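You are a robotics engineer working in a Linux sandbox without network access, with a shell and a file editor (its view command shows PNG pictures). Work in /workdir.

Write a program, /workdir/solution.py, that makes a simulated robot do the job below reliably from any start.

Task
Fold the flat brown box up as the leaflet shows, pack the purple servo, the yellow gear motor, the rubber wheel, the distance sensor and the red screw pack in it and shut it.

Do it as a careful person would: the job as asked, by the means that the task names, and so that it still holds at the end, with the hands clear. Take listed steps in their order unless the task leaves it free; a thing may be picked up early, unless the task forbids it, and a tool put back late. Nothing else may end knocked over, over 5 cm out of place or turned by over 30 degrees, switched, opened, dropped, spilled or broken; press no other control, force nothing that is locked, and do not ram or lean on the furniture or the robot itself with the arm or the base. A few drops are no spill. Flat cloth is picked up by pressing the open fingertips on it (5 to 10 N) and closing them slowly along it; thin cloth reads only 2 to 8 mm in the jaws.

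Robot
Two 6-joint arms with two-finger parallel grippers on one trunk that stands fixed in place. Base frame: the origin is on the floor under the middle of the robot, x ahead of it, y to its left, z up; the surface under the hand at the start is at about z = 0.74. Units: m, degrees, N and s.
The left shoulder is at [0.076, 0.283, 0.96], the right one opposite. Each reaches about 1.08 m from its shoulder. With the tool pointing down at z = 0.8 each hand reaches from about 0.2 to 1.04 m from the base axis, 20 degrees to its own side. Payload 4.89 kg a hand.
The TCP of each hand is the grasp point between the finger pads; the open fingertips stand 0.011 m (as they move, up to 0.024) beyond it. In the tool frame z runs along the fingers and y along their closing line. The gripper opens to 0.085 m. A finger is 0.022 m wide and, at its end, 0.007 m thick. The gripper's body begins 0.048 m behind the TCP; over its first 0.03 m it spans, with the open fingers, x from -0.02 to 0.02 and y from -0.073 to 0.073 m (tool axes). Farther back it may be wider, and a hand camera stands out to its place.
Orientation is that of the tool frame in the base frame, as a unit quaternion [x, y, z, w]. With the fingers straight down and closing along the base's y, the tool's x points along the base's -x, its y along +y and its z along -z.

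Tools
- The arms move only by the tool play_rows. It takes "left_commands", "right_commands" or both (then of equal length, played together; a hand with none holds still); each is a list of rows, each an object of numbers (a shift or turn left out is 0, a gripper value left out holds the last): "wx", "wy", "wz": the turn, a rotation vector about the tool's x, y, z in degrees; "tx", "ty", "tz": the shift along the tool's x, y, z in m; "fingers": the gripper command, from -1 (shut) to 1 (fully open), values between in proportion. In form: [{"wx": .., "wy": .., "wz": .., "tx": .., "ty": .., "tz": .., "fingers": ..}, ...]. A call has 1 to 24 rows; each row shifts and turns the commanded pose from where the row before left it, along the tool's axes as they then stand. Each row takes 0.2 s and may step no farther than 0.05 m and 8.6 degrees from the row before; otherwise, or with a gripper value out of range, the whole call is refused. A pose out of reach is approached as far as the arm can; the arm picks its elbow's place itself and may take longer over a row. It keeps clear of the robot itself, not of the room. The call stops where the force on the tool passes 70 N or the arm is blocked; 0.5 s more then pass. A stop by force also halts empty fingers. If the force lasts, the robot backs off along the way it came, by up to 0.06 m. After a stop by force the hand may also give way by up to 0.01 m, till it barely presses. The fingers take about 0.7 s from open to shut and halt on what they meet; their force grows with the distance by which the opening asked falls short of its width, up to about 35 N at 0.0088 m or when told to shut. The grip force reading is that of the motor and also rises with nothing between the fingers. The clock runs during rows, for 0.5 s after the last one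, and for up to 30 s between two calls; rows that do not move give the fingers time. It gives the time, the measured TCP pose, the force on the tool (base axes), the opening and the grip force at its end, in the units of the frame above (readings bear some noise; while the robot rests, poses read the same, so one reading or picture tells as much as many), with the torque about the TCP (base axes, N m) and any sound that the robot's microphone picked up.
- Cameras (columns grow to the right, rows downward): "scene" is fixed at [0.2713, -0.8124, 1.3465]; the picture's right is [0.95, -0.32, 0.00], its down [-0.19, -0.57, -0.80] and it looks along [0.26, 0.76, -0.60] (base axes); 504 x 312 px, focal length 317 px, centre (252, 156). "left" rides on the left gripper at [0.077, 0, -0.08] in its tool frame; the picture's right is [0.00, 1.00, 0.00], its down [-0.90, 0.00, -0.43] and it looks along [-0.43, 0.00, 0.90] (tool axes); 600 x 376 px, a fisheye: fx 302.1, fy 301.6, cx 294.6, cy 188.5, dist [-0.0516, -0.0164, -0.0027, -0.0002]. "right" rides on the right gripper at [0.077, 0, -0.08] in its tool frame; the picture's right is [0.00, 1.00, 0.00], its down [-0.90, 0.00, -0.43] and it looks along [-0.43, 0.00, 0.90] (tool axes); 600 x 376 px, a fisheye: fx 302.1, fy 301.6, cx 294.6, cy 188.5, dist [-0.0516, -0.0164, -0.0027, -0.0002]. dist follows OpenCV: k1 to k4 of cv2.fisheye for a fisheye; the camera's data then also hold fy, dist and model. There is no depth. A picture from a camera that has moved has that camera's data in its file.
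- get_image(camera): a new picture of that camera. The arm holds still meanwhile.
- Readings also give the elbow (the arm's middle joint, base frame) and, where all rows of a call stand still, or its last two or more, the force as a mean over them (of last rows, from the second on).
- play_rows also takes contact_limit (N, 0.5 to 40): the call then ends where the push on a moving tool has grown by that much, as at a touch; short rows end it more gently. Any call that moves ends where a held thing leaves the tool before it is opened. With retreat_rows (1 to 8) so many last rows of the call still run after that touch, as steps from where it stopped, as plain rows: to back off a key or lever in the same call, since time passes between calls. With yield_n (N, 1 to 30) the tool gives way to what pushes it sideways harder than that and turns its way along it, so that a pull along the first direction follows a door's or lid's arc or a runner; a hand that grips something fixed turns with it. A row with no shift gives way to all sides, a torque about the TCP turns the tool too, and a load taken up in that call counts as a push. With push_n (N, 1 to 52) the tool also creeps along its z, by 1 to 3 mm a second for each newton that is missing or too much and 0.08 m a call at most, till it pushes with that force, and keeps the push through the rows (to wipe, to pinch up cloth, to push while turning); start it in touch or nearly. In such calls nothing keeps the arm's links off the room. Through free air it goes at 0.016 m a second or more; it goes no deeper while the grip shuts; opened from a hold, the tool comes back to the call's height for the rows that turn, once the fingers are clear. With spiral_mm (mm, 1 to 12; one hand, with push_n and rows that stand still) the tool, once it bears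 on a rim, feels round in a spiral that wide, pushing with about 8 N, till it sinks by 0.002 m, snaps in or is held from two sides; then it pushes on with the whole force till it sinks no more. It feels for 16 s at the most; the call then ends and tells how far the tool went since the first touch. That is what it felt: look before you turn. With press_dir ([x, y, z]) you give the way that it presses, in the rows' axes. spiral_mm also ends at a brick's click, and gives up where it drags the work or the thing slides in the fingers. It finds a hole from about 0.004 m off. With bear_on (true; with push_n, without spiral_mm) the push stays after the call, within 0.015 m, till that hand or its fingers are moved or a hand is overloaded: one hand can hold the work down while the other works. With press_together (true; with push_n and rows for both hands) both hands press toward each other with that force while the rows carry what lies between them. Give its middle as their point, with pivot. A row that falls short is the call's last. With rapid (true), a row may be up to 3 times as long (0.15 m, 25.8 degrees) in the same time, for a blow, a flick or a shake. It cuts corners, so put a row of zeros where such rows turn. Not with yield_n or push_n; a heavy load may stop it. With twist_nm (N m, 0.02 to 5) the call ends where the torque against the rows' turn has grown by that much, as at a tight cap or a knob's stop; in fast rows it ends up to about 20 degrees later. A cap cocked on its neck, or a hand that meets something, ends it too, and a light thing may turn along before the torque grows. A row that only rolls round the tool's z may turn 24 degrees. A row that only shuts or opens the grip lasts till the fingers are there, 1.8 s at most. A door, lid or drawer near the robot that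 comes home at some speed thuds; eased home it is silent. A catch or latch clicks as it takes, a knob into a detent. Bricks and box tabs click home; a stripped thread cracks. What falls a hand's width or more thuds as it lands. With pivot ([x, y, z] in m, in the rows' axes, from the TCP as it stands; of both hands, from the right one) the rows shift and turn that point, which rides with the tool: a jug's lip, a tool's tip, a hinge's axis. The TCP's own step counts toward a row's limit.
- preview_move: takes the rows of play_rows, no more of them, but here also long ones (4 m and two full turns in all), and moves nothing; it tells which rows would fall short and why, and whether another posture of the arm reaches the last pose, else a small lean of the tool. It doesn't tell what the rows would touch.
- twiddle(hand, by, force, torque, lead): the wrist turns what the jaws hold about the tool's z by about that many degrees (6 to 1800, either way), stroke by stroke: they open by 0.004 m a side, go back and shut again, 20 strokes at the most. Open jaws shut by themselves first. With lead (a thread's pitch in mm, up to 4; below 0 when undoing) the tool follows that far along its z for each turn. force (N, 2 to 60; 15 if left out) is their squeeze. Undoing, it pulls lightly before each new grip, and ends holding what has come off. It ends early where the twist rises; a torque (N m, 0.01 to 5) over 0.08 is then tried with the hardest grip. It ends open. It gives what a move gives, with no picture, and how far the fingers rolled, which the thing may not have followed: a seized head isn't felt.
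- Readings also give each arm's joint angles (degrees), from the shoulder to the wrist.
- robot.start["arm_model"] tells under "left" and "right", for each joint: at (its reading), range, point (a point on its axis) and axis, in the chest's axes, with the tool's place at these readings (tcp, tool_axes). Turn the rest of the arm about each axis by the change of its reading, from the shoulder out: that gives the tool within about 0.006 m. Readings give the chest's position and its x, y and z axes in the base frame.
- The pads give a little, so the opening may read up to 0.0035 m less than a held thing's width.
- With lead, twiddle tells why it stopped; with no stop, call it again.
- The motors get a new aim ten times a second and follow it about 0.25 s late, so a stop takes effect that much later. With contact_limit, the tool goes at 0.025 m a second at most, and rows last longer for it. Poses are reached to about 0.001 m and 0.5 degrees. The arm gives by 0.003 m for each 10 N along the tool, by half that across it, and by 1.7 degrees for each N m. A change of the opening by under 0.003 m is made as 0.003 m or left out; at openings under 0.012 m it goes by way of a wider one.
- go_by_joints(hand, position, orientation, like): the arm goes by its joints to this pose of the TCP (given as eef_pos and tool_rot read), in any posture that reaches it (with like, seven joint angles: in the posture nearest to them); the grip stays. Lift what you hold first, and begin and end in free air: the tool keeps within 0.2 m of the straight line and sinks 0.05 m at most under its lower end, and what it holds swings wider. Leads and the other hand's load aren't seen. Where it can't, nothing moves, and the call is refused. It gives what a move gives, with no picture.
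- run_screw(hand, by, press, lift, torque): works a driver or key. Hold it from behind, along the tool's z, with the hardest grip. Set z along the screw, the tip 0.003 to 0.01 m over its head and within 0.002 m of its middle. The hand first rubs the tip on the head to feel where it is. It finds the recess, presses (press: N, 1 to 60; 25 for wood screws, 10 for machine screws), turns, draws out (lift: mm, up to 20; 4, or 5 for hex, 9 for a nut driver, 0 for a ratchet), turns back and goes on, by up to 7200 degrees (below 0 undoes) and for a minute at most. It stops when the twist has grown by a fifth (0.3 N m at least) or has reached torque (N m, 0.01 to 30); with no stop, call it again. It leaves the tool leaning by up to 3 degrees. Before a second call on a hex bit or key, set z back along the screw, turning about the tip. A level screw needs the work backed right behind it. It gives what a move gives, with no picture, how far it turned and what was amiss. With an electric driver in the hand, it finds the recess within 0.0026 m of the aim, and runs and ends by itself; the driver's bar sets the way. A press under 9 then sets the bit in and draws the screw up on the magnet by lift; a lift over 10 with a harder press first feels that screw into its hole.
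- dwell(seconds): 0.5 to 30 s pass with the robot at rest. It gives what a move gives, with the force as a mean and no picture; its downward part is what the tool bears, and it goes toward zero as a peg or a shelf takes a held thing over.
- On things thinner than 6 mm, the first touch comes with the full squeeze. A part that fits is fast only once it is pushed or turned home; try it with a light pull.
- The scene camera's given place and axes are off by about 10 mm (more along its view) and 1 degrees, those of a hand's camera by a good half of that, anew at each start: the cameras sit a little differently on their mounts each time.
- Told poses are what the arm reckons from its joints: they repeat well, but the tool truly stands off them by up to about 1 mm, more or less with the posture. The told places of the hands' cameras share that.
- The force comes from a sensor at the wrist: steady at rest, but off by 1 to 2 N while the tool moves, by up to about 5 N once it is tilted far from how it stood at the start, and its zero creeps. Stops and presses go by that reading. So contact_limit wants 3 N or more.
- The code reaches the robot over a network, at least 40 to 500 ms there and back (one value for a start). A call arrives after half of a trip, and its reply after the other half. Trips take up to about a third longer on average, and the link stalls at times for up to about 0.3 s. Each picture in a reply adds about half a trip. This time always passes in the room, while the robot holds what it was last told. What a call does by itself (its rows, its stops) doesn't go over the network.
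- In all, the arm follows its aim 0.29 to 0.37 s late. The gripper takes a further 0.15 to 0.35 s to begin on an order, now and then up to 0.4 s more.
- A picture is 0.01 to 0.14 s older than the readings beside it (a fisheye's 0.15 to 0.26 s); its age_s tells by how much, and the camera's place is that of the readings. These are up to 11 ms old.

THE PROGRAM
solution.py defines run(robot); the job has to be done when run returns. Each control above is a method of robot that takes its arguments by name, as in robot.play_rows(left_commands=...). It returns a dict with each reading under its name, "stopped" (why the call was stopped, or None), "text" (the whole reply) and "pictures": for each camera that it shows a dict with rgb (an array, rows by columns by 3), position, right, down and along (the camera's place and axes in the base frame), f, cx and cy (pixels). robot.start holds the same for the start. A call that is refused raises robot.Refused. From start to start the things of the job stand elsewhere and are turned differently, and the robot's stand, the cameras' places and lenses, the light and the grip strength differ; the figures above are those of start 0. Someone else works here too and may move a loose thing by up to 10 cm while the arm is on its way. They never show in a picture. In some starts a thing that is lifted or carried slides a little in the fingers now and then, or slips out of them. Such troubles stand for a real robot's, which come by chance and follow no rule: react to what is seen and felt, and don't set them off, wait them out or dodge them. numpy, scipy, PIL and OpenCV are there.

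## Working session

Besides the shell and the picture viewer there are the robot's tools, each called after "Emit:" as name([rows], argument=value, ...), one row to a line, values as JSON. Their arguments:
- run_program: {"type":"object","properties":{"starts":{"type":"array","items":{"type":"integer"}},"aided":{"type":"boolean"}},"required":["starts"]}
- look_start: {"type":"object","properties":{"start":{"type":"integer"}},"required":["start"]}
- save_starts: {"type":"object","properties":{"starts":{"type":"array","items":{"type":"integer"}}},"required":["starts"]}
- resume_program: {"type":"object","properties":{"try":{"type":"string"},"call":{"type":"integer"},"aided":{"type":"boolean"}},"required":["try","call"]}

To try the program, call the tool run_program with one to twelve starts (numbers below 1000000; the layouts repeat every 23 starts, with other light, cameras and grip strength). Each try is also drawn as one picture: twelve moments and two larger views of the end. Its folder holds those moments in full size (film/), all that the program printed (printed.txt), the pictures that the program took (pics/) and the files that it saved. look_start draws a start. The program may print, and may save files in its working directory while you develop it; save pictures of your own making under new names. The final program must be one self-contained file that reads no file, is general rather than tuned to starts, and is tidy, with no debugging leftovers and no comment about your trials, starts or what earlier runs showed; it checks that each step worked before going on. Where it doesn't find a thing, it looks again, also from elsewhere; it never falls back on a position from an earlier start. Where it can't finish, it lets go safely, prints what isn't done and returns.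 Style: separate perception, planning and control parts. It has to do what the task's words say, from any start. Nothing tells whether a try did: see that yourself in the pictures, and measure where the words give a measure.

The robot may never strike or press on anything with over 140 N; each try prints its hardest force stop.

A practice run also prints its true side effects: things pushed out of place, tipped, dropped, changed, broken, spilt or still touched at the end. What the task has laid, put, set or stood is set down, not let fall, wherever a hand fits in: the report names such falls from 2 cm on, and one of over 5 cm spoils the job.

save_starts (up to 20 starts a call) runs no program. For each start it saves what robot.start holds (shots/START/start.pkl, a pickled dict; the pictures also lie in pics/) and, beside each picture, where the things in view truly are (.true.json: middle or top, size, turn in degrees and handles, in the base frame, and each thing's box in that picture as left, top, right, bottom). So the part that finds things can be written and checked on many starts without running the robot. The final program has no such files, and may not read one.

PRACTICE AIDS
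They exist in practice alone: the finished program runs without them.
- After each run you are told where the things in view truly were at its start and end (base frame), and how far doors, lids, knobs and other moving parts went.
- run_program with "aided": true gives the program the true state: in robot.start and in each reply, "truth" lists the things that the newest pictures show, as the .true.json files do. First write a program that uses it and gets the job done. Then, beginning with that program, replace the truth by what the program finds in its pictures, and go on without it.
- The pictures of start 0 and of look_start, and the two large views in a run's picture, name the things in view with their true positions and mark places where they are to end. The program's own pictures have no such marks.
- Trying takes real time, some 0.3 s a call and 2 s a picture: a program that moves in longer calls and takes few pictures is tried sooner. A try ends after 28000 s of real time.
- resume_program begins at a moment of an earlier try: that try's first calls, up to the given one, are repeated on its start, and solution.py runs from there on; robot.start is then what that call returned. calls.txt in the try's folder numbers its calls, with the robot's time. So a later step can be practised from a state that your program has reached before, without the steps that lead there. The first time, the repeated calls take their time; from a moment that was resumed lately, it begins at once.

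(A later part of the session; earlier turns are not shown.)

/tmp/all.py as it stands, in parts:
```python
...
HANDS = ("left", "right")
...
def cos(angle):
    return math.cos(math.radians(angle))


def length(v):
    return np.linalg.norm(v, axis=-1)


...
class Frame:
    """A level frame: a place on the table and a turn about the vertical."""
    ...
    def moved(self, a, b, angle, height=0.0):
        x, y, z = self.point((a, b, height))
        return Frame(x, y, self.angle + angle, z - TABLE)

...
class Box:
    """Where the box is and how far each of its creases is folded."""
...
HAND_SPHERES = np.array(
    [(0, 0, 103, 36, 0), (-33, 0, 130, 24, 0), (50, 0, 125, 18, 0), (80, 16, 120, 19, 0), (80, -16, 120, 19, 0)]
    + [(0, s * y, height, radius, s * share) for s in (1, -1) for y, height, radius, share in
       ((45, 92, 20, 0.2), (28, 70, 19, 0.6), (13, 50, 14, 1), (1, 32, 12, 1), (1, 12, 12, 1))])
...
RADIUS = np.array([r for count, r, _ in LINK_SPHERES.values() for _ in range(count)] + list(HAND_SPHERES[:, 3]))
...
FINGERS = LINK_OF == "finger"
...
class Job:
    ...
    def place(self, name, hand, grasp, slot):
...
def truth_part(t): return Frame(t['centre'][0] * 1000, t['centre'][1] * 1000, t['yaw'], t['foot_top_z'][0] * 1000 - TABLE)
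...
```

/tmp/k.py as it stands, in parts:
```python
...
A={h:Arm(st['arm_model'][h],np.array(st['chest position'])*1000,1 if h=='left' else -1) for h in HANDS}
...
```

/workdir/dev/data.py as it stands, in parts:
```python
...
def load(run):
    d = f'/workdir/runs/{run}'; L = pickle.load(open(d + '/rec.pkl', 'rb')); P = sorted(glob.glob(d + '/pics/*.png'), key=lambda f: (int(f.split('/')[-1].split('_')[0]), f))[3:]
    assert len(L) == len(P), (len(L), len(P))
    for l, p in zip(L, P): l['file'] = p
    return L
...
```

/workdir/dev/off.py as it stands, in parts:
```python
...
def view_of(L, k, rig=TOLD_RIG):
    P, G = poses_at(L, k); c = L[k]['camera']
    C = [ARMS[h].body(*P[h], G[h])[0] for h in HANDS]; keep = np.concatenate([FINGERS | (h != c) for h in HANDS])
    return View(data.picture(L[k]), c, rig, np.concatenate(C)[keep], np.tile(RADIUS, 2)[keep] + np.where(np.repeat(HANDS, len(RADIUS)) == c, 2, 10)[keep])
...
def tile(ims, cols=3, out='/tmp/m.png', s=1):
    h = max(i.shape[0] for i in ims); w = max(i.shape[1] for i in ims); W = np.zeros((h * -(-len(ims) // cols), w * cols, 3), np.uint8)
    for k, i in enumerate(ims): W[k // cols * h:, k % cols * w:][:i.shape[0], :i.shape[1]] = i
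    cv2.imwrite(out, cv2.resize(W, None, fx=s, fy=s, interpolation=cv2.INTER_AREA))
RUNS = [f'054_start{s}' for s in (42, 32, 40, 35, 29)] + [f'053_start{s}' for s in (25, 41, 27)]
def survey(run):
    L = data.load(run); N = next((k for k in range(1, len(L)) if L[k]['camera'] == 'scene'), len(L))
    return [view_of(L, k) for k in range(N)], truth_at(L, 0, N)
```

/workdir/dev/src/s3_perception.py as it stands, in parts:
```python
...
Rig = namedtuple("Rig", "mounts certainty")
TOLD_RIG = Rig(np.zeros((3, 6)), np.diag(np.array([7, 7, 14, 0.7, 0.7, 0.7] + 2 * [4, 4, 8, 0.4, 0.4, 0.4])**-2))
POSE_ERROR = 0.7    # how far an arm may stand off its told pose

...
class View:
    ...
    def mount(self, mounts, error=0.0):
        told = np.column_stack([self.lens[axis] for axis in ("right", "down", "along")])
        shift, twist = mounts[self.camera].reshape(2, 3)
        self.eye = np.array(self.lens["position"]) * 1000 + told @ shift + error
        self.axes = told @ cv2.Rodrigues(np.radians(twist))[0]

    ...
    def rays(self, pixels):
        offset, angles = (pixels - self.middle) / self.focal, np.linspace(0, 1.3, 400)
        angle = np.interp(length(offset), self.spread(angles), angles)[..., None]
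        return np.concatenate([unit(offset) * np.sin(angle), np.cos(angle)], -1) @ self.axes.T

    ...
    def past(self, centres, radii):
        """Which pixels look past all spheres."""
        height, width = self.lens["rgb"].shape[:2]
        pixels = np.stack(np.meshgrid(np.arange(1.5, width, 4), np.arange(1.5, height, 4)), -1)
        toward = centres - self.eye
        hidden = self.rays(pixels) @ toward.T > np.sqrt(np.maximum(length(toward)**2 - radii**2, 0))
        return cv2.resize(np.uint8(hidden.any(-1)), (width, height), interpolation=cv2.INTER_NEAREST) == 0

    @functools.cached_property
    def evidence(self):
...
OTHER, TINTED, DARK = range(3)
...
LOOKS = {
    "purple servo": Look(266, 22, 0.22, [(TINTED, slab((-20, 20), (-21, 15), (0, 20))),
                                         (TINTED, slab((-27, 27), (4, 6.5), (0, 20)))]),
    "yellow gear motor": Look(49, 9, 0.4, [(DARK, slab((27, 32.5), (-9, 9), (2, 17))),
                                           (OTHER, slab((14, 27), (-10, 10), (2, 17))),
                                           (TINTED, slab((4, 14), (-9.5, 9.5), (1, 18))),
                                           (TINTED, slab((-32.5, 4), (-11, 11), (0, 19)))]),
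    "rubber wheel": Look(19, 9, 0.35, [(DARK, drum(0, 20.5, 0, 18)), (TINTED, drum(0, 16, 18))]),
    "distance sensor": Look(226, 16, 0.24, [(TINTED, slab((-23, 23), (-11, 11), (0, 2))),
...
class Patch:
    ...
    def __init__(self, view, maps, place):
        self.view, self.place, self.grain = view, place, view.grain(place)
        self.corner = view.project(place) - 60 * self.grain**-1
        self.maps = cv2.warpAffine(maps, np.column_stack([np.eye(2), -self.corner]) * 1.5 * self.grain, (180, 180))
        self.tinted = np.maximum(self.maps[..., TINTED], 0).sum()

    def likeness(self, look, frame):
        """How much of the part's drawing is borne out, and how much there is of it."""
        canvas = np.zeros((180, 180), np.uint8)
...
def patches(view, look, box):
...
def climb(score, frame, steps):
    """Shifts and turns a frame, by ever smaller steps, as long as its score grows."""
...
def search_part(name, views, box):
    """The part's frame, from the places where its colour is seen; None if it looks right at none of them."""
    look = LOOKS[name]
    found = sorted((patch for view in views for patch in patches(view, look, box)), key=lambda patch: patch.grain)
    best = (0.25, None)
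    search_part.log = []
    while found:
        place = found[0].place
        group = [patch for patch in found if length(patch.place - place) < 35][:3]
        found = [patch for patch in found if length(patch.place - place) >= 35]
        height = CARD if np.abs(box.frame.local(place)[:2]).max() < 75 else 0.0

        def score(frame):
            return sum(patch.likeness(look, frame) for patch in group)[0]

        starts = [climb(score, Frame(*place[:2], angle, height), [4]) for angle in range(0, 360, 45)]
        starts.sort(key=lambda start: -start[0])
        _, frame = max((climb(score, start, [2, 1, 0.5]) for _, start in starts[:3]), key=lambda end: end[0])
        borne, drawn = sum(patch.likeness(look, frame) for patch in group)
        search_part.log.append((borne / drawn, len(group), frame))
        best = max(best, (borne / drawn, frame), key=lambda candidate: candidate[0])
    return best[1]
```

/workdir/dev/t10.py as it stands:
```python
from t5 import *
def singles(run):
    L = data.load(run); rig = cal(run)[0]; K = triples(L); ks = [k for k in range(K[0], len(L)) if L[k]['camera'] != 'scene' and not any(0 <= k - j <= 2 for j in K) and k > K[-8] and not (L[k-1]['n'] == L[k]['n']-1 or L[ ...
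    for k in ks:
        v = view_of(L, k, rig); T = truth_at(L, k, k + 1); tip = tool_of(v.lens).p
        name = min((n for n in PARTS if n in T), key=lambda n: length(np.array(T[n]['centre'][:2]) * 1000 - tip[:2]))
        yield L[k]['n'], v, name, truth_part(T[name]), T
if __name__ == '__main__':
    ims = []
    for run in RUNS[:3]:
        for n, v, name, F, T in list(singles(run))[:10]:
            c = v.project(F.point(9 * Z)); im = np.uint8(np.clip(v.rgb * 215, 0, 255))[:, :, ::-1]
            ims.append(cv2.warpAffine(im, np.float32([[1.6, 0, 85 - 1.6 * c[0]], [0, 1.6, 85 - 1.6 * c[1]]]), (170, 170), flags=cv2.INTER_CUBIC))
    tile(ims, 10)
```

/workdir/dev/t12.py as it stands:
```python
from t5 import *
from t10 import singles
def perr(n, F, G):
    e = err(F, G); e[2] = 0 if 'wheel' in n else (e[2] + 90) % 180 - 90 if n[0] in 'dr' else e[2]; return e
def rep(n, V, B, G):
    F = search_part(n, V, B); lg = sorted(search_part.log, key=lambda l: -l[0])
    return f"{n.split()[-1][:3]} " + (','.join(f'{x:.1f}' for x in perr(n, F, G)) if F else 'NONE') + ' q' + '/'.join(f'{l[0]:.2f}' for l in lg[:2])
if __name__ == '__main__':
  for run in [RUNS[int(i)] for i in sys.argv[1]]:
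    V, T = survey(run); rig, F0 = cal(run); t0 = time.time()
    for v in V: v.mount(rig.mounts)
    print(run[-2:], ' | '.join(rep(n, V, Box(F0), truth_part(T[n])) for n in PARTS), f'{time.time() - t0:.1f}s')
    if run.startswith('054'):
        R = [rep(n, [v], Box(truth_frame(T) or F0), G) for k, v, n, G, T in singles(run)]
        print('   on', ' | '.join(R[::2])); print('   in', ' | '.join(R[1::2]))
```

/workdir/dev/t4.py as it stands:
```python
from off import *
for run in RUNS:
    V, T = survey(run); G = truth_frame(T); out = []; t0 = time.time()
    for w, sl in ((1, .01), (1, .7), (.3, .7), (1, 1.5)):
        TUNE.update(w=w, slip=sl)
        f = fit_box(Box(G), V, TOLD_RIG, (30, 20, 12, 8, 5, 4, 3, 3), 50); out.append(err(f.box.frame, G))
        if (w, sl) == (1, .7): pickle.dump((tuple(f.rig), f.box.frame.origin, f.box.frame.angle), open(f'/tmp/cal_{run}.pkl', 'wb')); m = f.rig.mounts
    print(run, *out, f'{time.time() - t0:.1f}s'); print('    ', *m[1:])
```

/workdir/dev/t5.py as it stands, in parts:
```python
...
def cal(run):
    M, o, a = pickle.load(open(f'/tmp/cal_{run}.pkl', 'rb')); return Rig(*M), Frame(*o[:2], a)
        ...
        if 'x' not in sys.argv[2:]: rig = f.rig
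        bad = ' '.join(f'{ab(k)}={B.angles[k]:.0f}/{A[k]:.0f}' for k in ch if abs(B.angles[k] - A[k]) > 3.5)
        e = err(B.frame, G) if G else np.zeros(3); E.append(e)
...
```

```bash
cd /workdir/dev; python3 - <<'E'
s=open('/workdir/dev/src/s3_perception.py').read()
s=s.replace('''        toward = centres - self.eye
        hidden = self.rays(pixels) @ toward.T > np.sqrt(np.maximum(length(toward)**2 - radii**2, 0))
        return cv2.resize(np.uint8(hidden.any(-1)), (width, height), interpolation=cv2.INTER_NEAREST) == 0
''','''        toward = centres - self.eye
        hidden = (self.rays(pixels) @ toward.T > np.sqrt(np.maximum(length(toward)**2 - radii**2, 0))).any(-1)
        hidden |= length(pixels - (width / 2, height / 2)) > width / 2 - 4
        return cv2.resize(np.uint8(hidden), (width, height), interpolation=cv2.INTER_NEAREST) == 0
''') if 0 else s.replace('''        toward = centres - self.eye
        hidden = self.rays(pixels) @ toward.T > np.sqrt(np.maximum(length(toward)**2 - radii**2, 0))
        return cv2.resize(np.uint8(hidden.any(-1)), (width, height), interpolation=cv2.INTER_NEAREST) == 0
''','''        rays, toward = self.rays(pixels), centres - self.eye
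        hidden = (rays @ toward.T > np.sqrt(np.maximum(length(toward)**2 - radii**2, 0))).any(-1)
        hidden |= rays @ self.axes[:, 2] < cos(FIELD)
        return cv2.resize(np.uint8(hidden), (width, height), interpolation=cv2.INTER_NEAREST) == 0
''')
s=s.replace("POSE_ERROR = 0.7 ","FIELD = 59.0        # how far off its axis a lens still sees\nPOSE_ERROR = 0.7 ")
s=s.replace('''        self.tinted = np.maximum(self.maps[..., TINTED], 0).sum()
''','''        self.tinted = np.maximum(self.maps[..., TINTED], 0).sum()
        slant = length(place - view.eye) / (view.eye - place)[2]
        self.doubt = self.grain * slant + 20 * np.mean(self.maps[45:-45, 45:-45, TINTED] == 0)
''')
s=s.replace("key=lambda patch: patch.grain)","key=lambda patch: patch.doubt)")
s=s.replace('''        starts = [climb(score, Frame(*place[:2], angle, height), [4]) for angle in range(0, 360, 45)]
        starts.sort(key=lambda start: -start[0])
        _, frame = max((climb(score, start, [2, 1, 0.5]) for _, start in starts[:3]), key=lambda end: end[0])
''','''        frame = max((climb(score, Frame(*place[:2], angle, height).moved(*-middle, 0), [4, 2, 1, 0.5])
                     for angle in range(0, 360, 45)), key=lambda end: end[0])[1]
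''')
s=s.replace('''    best = (0.25, None)
''','''    middle = np.concatenate([corners for kind, corners in look.pieces if kind == TINTED]).mean(0)[:2]
    best = (0.25, None)
''')
open('/workdir/dev/src/s3_perception.py','w').write(s)
s=open('/workdir/dev/off.py').read()
s=s.replace("keep = np.concatenate([FINGERS | (h != c) for h in HANDS])","keep = np.concatenate([np.r_[np.zeros(len(RADIUS) - len(HAND_SPHERES), bool), HAND_SPHERES[:, 2] < 100] | (h != c) for h in HANDS])")
open('/workdir/dev/off.py','w').write(s)
s=open('/workdir/dev/t5.py').read()
s=s.replace("        bad = ' '","        if A['back wall'] < 50: pickle.dump(tuple(rig), open(f'/tmp/rig_{run}.pkl', 'wb'))\n        bad = ' '")
open('/workdir/dev/t5.py','w').write(s)
s=open('/workdir/dev/t10.py').read()
s=s.replace("rig = cal(run)[0]","rig = Rig(*pickle.load(open(f'/tmp/rig_{run}.pkl', 'rb')))")
open('/workdir/dev/t10.py','w').write(s)
E
export OMP_NUM_THREADS=1 OPENBLAS_NUM_THREADS=1; python3 t4.py >/dev/null; python3 t5.py 012 q > /tmp/a.txt & python3 t5.py 34 q > /tmp/b.txt; wait; cat /tmp/a.txt /tmp/b.txt;  python3 t12.py 0125 > /tmp/a.txt & python3 t12.py 3467 > /tmp/b.txt; wait; cat /tmp/a.txt /tmp/b.txt
cat > t13.py <<'E'
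from t5 import *
ims = []
for run in RUNS:
    V, T = survey(run); rig, F0 = cal(run)
    for v in V: v.mount(rig.mounts)
    n = 'rubber wheel'; search_part(n, V, Box(F0))
    for q, k, F in sorted(search_part.log, key=lambda l: -l[0])[:3]:
        if length(F.origin - truth_part(T[n]).origin) > 20 and q > .2:
            p = min((p for v in V for p in patches(v, LOOKS[n], Box(F0)) if length(p.place - F.origin) < 40), key=lambda p: p.doubt)
            im = cv2.warpAffine(np.uint8(np.clip(p.view.rgb * 215, 0, 255))[:, :, ::-1], np.column_stack([np.eye(2), -p.corner]) * 1.5 * p.grain, (180, 180))
            cv2.putText(im, f'{q:.2f} {k} {p.grain:.1f}', (3, 15), 0, .5, (0, 255, 0)); ims.append(im)
tile(ims, 9)
E
python3 t13.py
```

```text
054_start42
mean [ 0.94 -0.49 -0.04] sd [0.48 0.66 0.16] max [2.05 1.97 0.51] 0.5s
054_start32
mean [ 0.14 -0.2  -0.02] sd [0.87 0.62 0.22] max [2.23 2.14 0.63] 0.5s
054_start40
mean [ 1.08 -0.38 -0.05] sd [0.65 0.48 0.13] max [3.22 1.28 0.37] 0.5s
054_start35
mean [ 0.14 -1.32 -0.06] sd [0.45 0.52 0.13] max [1.21 2.49 0.26] 0.5s
054_start29
mean [ 0.55 -0.16 -0.15] sd [0.57 0.43 0.14] max [2.6  1.05 0.61] 0.5s
42 ser 1.0,0.2,-1.0 q0.64 | mot 1.1,1.0,-1.0 q0.53 | whe -1.1,1.1,0.0 q0.50/0.24 | sen -1.0,-1.7,0.5 q0.54 | pac -1.0,-0.6,0.0 q0.58 1.8s
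   on ser -1.6,0.3,-1.0 q0.65 | mot -0.5,-1.5,-1.0 q0.77 | whe -1.9,-0.2,0.0 q0.86 | sen -1.2,-1.8,-1.0 q0.77 | pac -1.4,-1.3,0.0 q0.81
   in ser -3.2,-0.9,1.0 q0.62 | mot -2.9,-1.8,-0.5 q0.87 | whe -0.3,0.9,0.0 q0.84 | sen -1.8,-0.6,-0.5 q0.54 | pac -1.3,0.3,-0.5 q0.88
32 ser -0.2,-0.0,0.0 q0.63 | mot -1.0,-1.8,-1.0 q0.67 | whe -0.5,-0.9,0.0 q0.51/0.42 | sen -1.6,-0.1,1.5 q0.27 | pac 2.0,0.6,-0.5 q0.70 1.9s
   on ser 0.1,2.5,0.0 q0.70 | mot -0.4,-0.5,-1.0 q0.82 | whe -1.6,0.5,0.0 q0.87/0.25 | sen -2.8,1.3,0.0 q0.86 | pac 1.9,2.3,-0.5 q0.83
   in ser -1.8,-0.7,-0.5 q0.63 | mot 1.1,-1.1,0.0 q0.87 | whe 2.2,1.1,0.0 q0.88 | sen -0.8,-0.5,0.0 q0.74 | pac 2.0,1.0,0.0 q0.90
40 ser 0.3,-0.6,0.0 q0.49 | mot 1.2,-2.0,-5.0 q0.52 | whe -0.2,-1.3,0.0 q0.57/0.33 | sen 0.5,0.4,0.0 q0.57 | pac -0.2,-0.3,0.0 q0.69 1.7s
   on ser -2.1,-1.0,0.0 q0.63 | mot 0.1,-1.6,-0.5 q0.79 | whe -0.7,-1.8,0.0 q0.85 | sen 0.5,0.5,0.0 q0.81 | pac 0.6,-2.8,0.0 q0.84
   in ser -2.0,-1.5,0.0 q0.63 | mot -0.5,-0.5,-1.0 q0.87 | whe -1.3,-1.5,0.0 q0.87 | sen 1.2,1.1,0.0 q0.73 | pac -1.0,-2.0,0.0 q0.89
25 ser 0.3,-1.0,1.0 q0.66 | mot -1.2,0.4,-1.0 q0.49 | whe -168.5,-74.0,0.0 q0.69/0.65 | sen 2.8,-0.1,0.5 q0.40 | pac -2.8,-1.3,0.0 q0.59/0.00 1.8s
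35 ser 0.6,0.2,0.0 q0.68 | mot -0.4,-2.3,-0.5 q0.60 | whe 0.8,-0.7,0.0 q0.57/0.48 | sen 1.4,-1.1,-0.5 q0.42 | pac -1.0,1.9,-0.5 q0.58 2.0s
   on ser -2.9,-1.5,0.0 q0.68 | mot -1.2,-0.3,1.0 q0.77 | whe 1.0,-0.1,0.0 q0.87 | sen -1.9,-1.8,-0.5 q0.62 | pac -0.2,1.3,-0.5 q0.87
   in ser -1.4,0.0,-2.0 q0.64 | mot -1.5,0.3,-0.5 q0.86 | whe 0.2,-0.0,0.0 q0.87 | sen -6.0,0.9,-2.0 q0.53 | pac -0.7,-0.4,-0.5 q0.86
29 ser -0.3,-0.7,-2.0 q0.66 | mot 1.8,0.9,-0.5 q0.60 | whe -0.6,1.0,0.0 q0.65/0.41 | sen 1.4,1.4,0.0 q0.64 | pac -0.0,1.8,0.5 q0.74 2.3s
   on ser -3.2,-1.0,-2.0 q0.56 | mot -2.6,0.2,-0.5 q0.73 | whe -0.4,2.0,0.0 q0.90/0.14 | sen -2.5,-0.2,0.0 q0.64 | pac -0.2,1.8,0.5 q0.86
   in ser -2.2,-0.2,-2.0 q0.58 | mot -1.2,1.1,-0.5 q0.82 | whe 1.3,0.0,0.0 q0.83 | sen -1.9,0.9,-0.5 q0.62 | pac 1.4,0.7,0.5 q0.88
41 ser -1.2,-0.2,0.0 q0.57 | mot -0.4,0.8,0.0 q0.65 | whe -180.8,-191.5,0.0 q0.66/0.60 | sen -0.3,1.9,-0.5 q0.35 | pac -0.1,-1.2,0.0 q0.69 2.1s
27 ser -1.6,0.4,0.5 q0.62 | mot 3.1,3.0,3.0 q0.49 | whe -3.6,0.6,0.0 q0.58/0.26 | sen 0.7,3.9,1.0 q0.36 | pac -3.2,1.6,1.5 q0.64 2.1sTraceback (most recent call last):
  File "/workdir/dev/t13.py", line 9, in <module>
    p = min((p for v in V for p in patches(v, LOOKS[n], Box(F0)) if length(p.place - F.origin) < 40), key=lambda p: p.doubt)
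ValueError: min() iterable argument is empty
```

View /tmp/m.png

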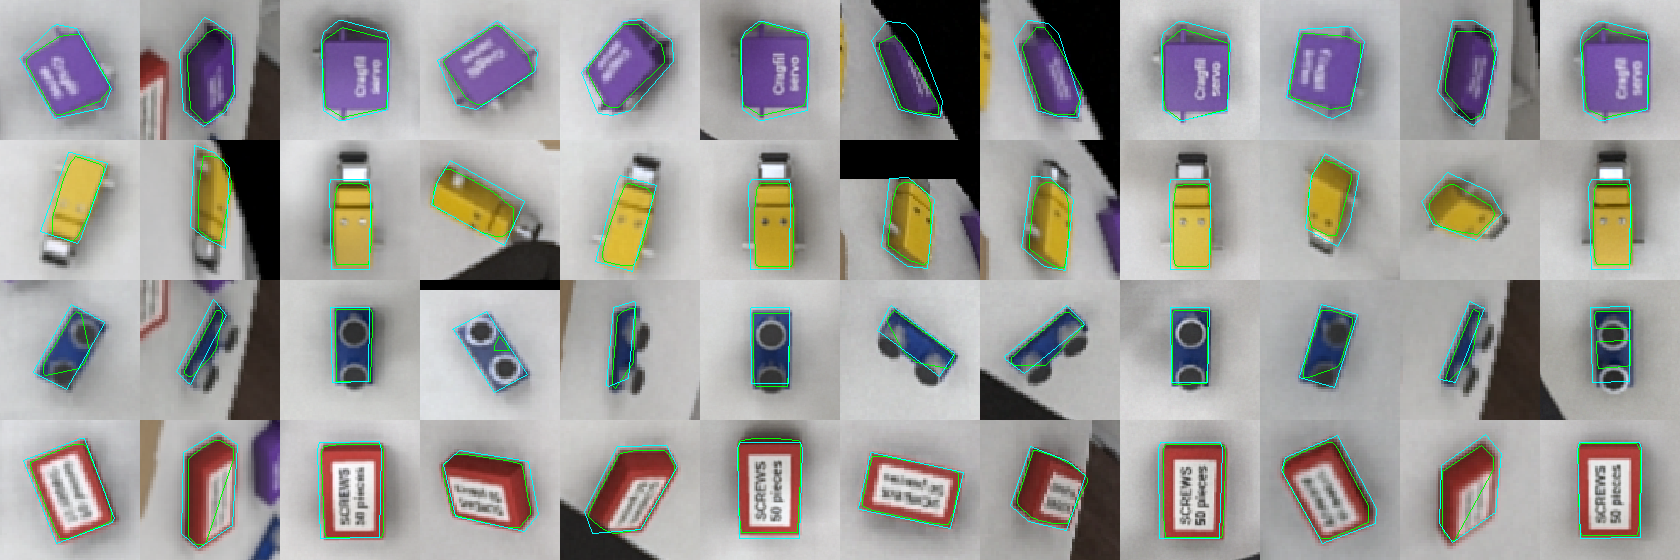

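```bash
cd /workdir/dev && wc -l src/*.py && cat src/s1_geometry.py
```

```text
  251 src/s1_geometry.py
  115 src/s2_arm.py
  375 src/s3_perception.py
  208 src/s4_strokes.py
  182 src/s5_planner.py
  153 src/s6_control.py
  296 src/s7_job.py
 1580 total
"""Fold a flat mailer box, pack five parts into it and shut it, with two arms.

All lengths are millimetres, all angles degrees. The box frame has its origin in
the middle of the box's floor on the table: a runs across the box, b toward its
front wall, z up. A hand's pose is that of its closed fingertips.
"""
import functools
import itertools
import math
from collections import namedtuple

import cv2
import numpy as np
from scipy.linalg import block_diag
from scipy.ndimage import gaussian_filter1d
from scipy.optimize import least_squares
from scipy.spatial.transform import Rotation

# ------------------------------------------------------------------ geometry

X, Y, Z = np.eye(3)
TABLE = 740.0
HANDS = ("left", "right")
Pose = namedtuple("Pose", "p R")
Block = namedtuple("Block", "centre R half")


class Trouble(Exception):
    """A step could not be done."""


def other(hand):
    return "right" if hand == "left" else "left"


def sin(angle):
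    return math.sin(math.radians(angle))


def cos(angle):
    return math.cos(math.radians(angle))


def length(v):
    return np.linalg.norm(v, axis=-1)


def unit(v):
    return v / np.maximum(length(v), 1e-12)[..., None]


def wrap(angle):
    return (angle + 180.0) % 360.0 - 180.0


def turn(axis, angle):
    """The rotation about a unit axis, for one angle or an array of them."""
    x, y, z = axis
    cross, angle = np.array([[0, -z, y], [z, 0, -x], [-y, x, 0]]), np.radians(angle)[..., None, None]
    return np.eye(3) + np.sin(angle) * cross + (1 - np.cos(angle)) * (cross @ cross)


def heading(angle):
    return np.array([cos(angle), sin(angle), 0.0])


def azimuth(v):
    return math.degrees(math.atan2(v[1], v[0]))


def attitude(camera, lean=0.0, toward=0.0):
    """Fingers down, the camera at an azimuth, the wrist leaning toward another one."""
    upright = np.column_stack([heading(camera), heading(camera - 90.0), -Z])
    return turn(heading(toward + 90.0), lean) @ upright


def raised(pose, height):
    """The pose moved straight up to a height, unless it is above that already."""
    return Pose(np.append(pose.p[:2], max(pose.p[2], height)), pose.R)


def distance_to(blocks, points):
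    """How far each point is from the nearest block."""
    nearest = np.full(points.shape[:-1], 1e3)
    for block in blocks:
        outside = np.abs((points - block.centre) @ block.R) - block.half
        nearest = np.minimum(nearest, length(np.maximum(outside, 0)))
    return nearest


class Frame:
    """A level frame: a place on the table and a turn about the vertical."""

    def __init__(self, x, y, angle, height=0.0):
        self.origin = np.array([x, y, TABLE + height])
        self.angle = float(angle)
        self.R = turn(Z, angle)

    def point(self, local):
        return self.origin + np.asarray(local, float) @ self.R.T

    def local(self, point):
        return (point - self.origin) @ self.R

    def pose(self, local):
        return Pose(self.point(local.p), self.R @ local.R)

    def moved(self, a, b, angle, height=0.0):
        x, y, z = self.point((a, b, height))
        return Frame(x, y, self.angle + angle, z - TABLE)

    def apart(self, frame, radius):
        """How far a point at this radius may lie from its twin in another frame."""
        return length(frame.origin - self.origin) + radius * abs(math.radians(wrap(frame.angle - self.angle)))


# ----------------------------------------------------- the box and the parts

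CARD = 3.0
Panel = namedtuple("Panel", "parent hinge out outline")
Part = namedtuple("Part", "size grip width slot")


def die_cut():
    """The panels of the flat blank, each after the one that it hangs on."""
    def mirrored(half):
        return half + [(-a, b) for a, b in reversed(half)]

    panels = {
        "floor": Panel(None, (0, 0), 0, mirrored([(86.5, -86.5), (86.5, 86.5)])),
        "front wall": Panel("floor", (0, 86.5), 90, mirrored([(86.5, 86.5), (86.5, 140)])),
        "wall top": Panel("front wall", (0, 140), 90, mirrored([(83.7, 140), (83.7, 146.3)])),
        "inner wall": Panel("wall top", (0, 146.3), 90,
                            mirrored([(83.7, 146.3), (81, 197.8), (64.5, 197.8), (64, 200.7), (33, 200.7), (32, 197.8)])),
        "back wall": Panel("floor", (0, -86.5), 270, mirrored([(86.5, -86.5), (86.5, -139.7)])),
        "lid": Panel("back wall", (0, -139.7), 270, mirrored([(83.2, -139.7), (83.2, -304)])),
        "flap": Panel("lid", (0, -302.7), 270, mirrored([(78, -302.7), (66, -348)])),
    }
    wing = [(82.5, -146.6), (96.6, -151.5), (110, -165), (120.3, -181.4), (127.4, -198), (127.4, -279.6), (82.5, -297)]
    ear = [(91, 83.3), (138, 83.3), (138, 122.5), (128, 143.3), (91, 143.3)]
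    side = [(86.5, -83.3), (140, -83.3), (140, 83.3), (86.5, 83.3)]
    for name, s, out in (("far", 1, 0), ("near", -1, 180)):
        panels[name + " side"] = Panel("floor", (86.5 * s, 0), out, [(a * s, b) for a, b in side])
        panels[name + " wing"] = Panel("lid", (82.5 * s, -225), out, [(a * s, b) for a, b in wing])
        for end, e in (("front", 1), ("back", -1)):
            panels[f"{name} {end} ear"] = Panel(name + " side", (90 * s, 83.3 * e), 90 * e,
                                                [(a * s, b * e) for a, b in ear])
    return panels


PANELS = die_cut()

# Each part's size, where along it the jaws take it, how wide it is there, and its place in the box.
PARTS = {
    "purple servo": Part((54, 42, 20), -6, 36, (42, -40, 90)),
    "yellow gear motor": Part((65, 36, 19), -4, 22, (46, 32, 90)),
    "rubber wheel": Part((41, 41, 18), 0, 41, (-30, -36, 0)),
    "distance sensor": Part((46, 22, 18), 0, 20, (-3, 13, 90)),
    "red screw pack": Part((52, 34, 18), 0, 34, (-46, 41, 0)),
}


def family(name):
    """A panel and all that hang on it."""
    return [name] + [n for child, panel in PANELS.items() if panel.parent == name for n in family(child)]


@functools.cache
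def border(name):
    """Points along a panel's outline, in the middle of the card, and the outline's direction at each."""
    corners = np.insert(np.array(PANELS[name].outline, float), 2, CARD / 2, axis=1)
    return np.array([(a + (k + 0.5) / count * (b - a), unit(b - a)) for a, b in zip(corners, np.roll(corners, -1, axis=0))
                     for count in [math.ceil(length(b - a) / 9)] for k in range(count)])


def rim(name):
    return border(name)[:, 0]


def tangents(name):
    return border(name)[:, 1]


@functools.cache
def spots(name, spacing):
    """Points spread evenly over a panel."""
    polygon = np.float32(PANELS[name].outline)
    low, high = polygon.min(0), polygon.max(0)
    axes = [a + (np.arange(n) + 0.5) / n * (b - a) for a, b, n in zip(low, high, np.round((high - low) / spacing))]
    return np.array([(a, b, CARD / 2) for a, b in itertools.product(*axes)
                     if cv2.pointPolygonTest(polygon, (a, b), False) > 0]).reshape(-1, 3)


class Box:
    """Where the box is and how far each of its creases is folded."""

    def __init__(self, frame, angles=None):
        self.frame = frame
        self.angles = angles or dict.fromkeys(PANELS, 0.0)

    def folded(self, angles):
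        return Box(self.frame, {**self.angles, **angles})

    def placed(self):
        """For each panel, the motion that takes its points from the flat blank to the base frame."""
        poses = {None: Pose(self.frame.origin, self.frame.R)}
        for name, panel in PANELS.items():
            hinge, parent = np.array([*panel.hinge, CARD / 2]), poses[panel.parent]
            fold = turn(heading(panel.out - 90), self.angles[name])
            poses[name] = Pose(parent.p + parent.R @ hinge - parent.R @ fold @ hinge, parent.R @ fold)
        return poses

    def points(self, name, flat):
        """Where points of the flat blank are now; for arrays of angles, a set of points for each."""
        p, R = self.placed[name]
        return p[..., None, :] + np.asarray(flat, float) @ np.swapaxes(R, -1, -2)

    def hinge(self, name):
        """A point on a panel's crease, and the axis that it folds about."""
        panel = PANELS[name]
        return self.points(name, [*panel.hinge, CARD / 2]), self.placed[name].R @ heading(panel.out - 90)

    def blocks(self, names=PANELS):
        """Those of the panels that stand up from the table."""
        blocks = []
        for name in names:
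            if self.points(name, rim(name))[:, 2].max() > TABLE + 8:
                low, high = rim(name).min(0), rim(name).max(0)
                blocks.append(Block(self.points(name, (low + high) / 2)[0], self.placed[name].R,
                                    (high - low + CARD * Z) / 2))
        return blocks


class Scene:
    """What is known of the things on the table."""

    def __init__(self):
        self.box = None
        self.parts = {}
        self.on_table = None
        self.leaflet = Block(np.array([800.0, 0.0, TABLE + 135]), np.eye(3), np.array([520.0, 900.0, 135.0]))

    def part_blocks(self, without=None):
        return [Block(frame.point(PARTS[name].size[2] / 2 * Z), frame.R, np.array(PARTS[name].size) / 2)
                for name, frame in self.parts.items() if name != without]

    def is_packed(self, name):
        return name in self.parts and np.abs(self.box.frame.local(self.parts[name].origin)[:2]).max() < 62
```

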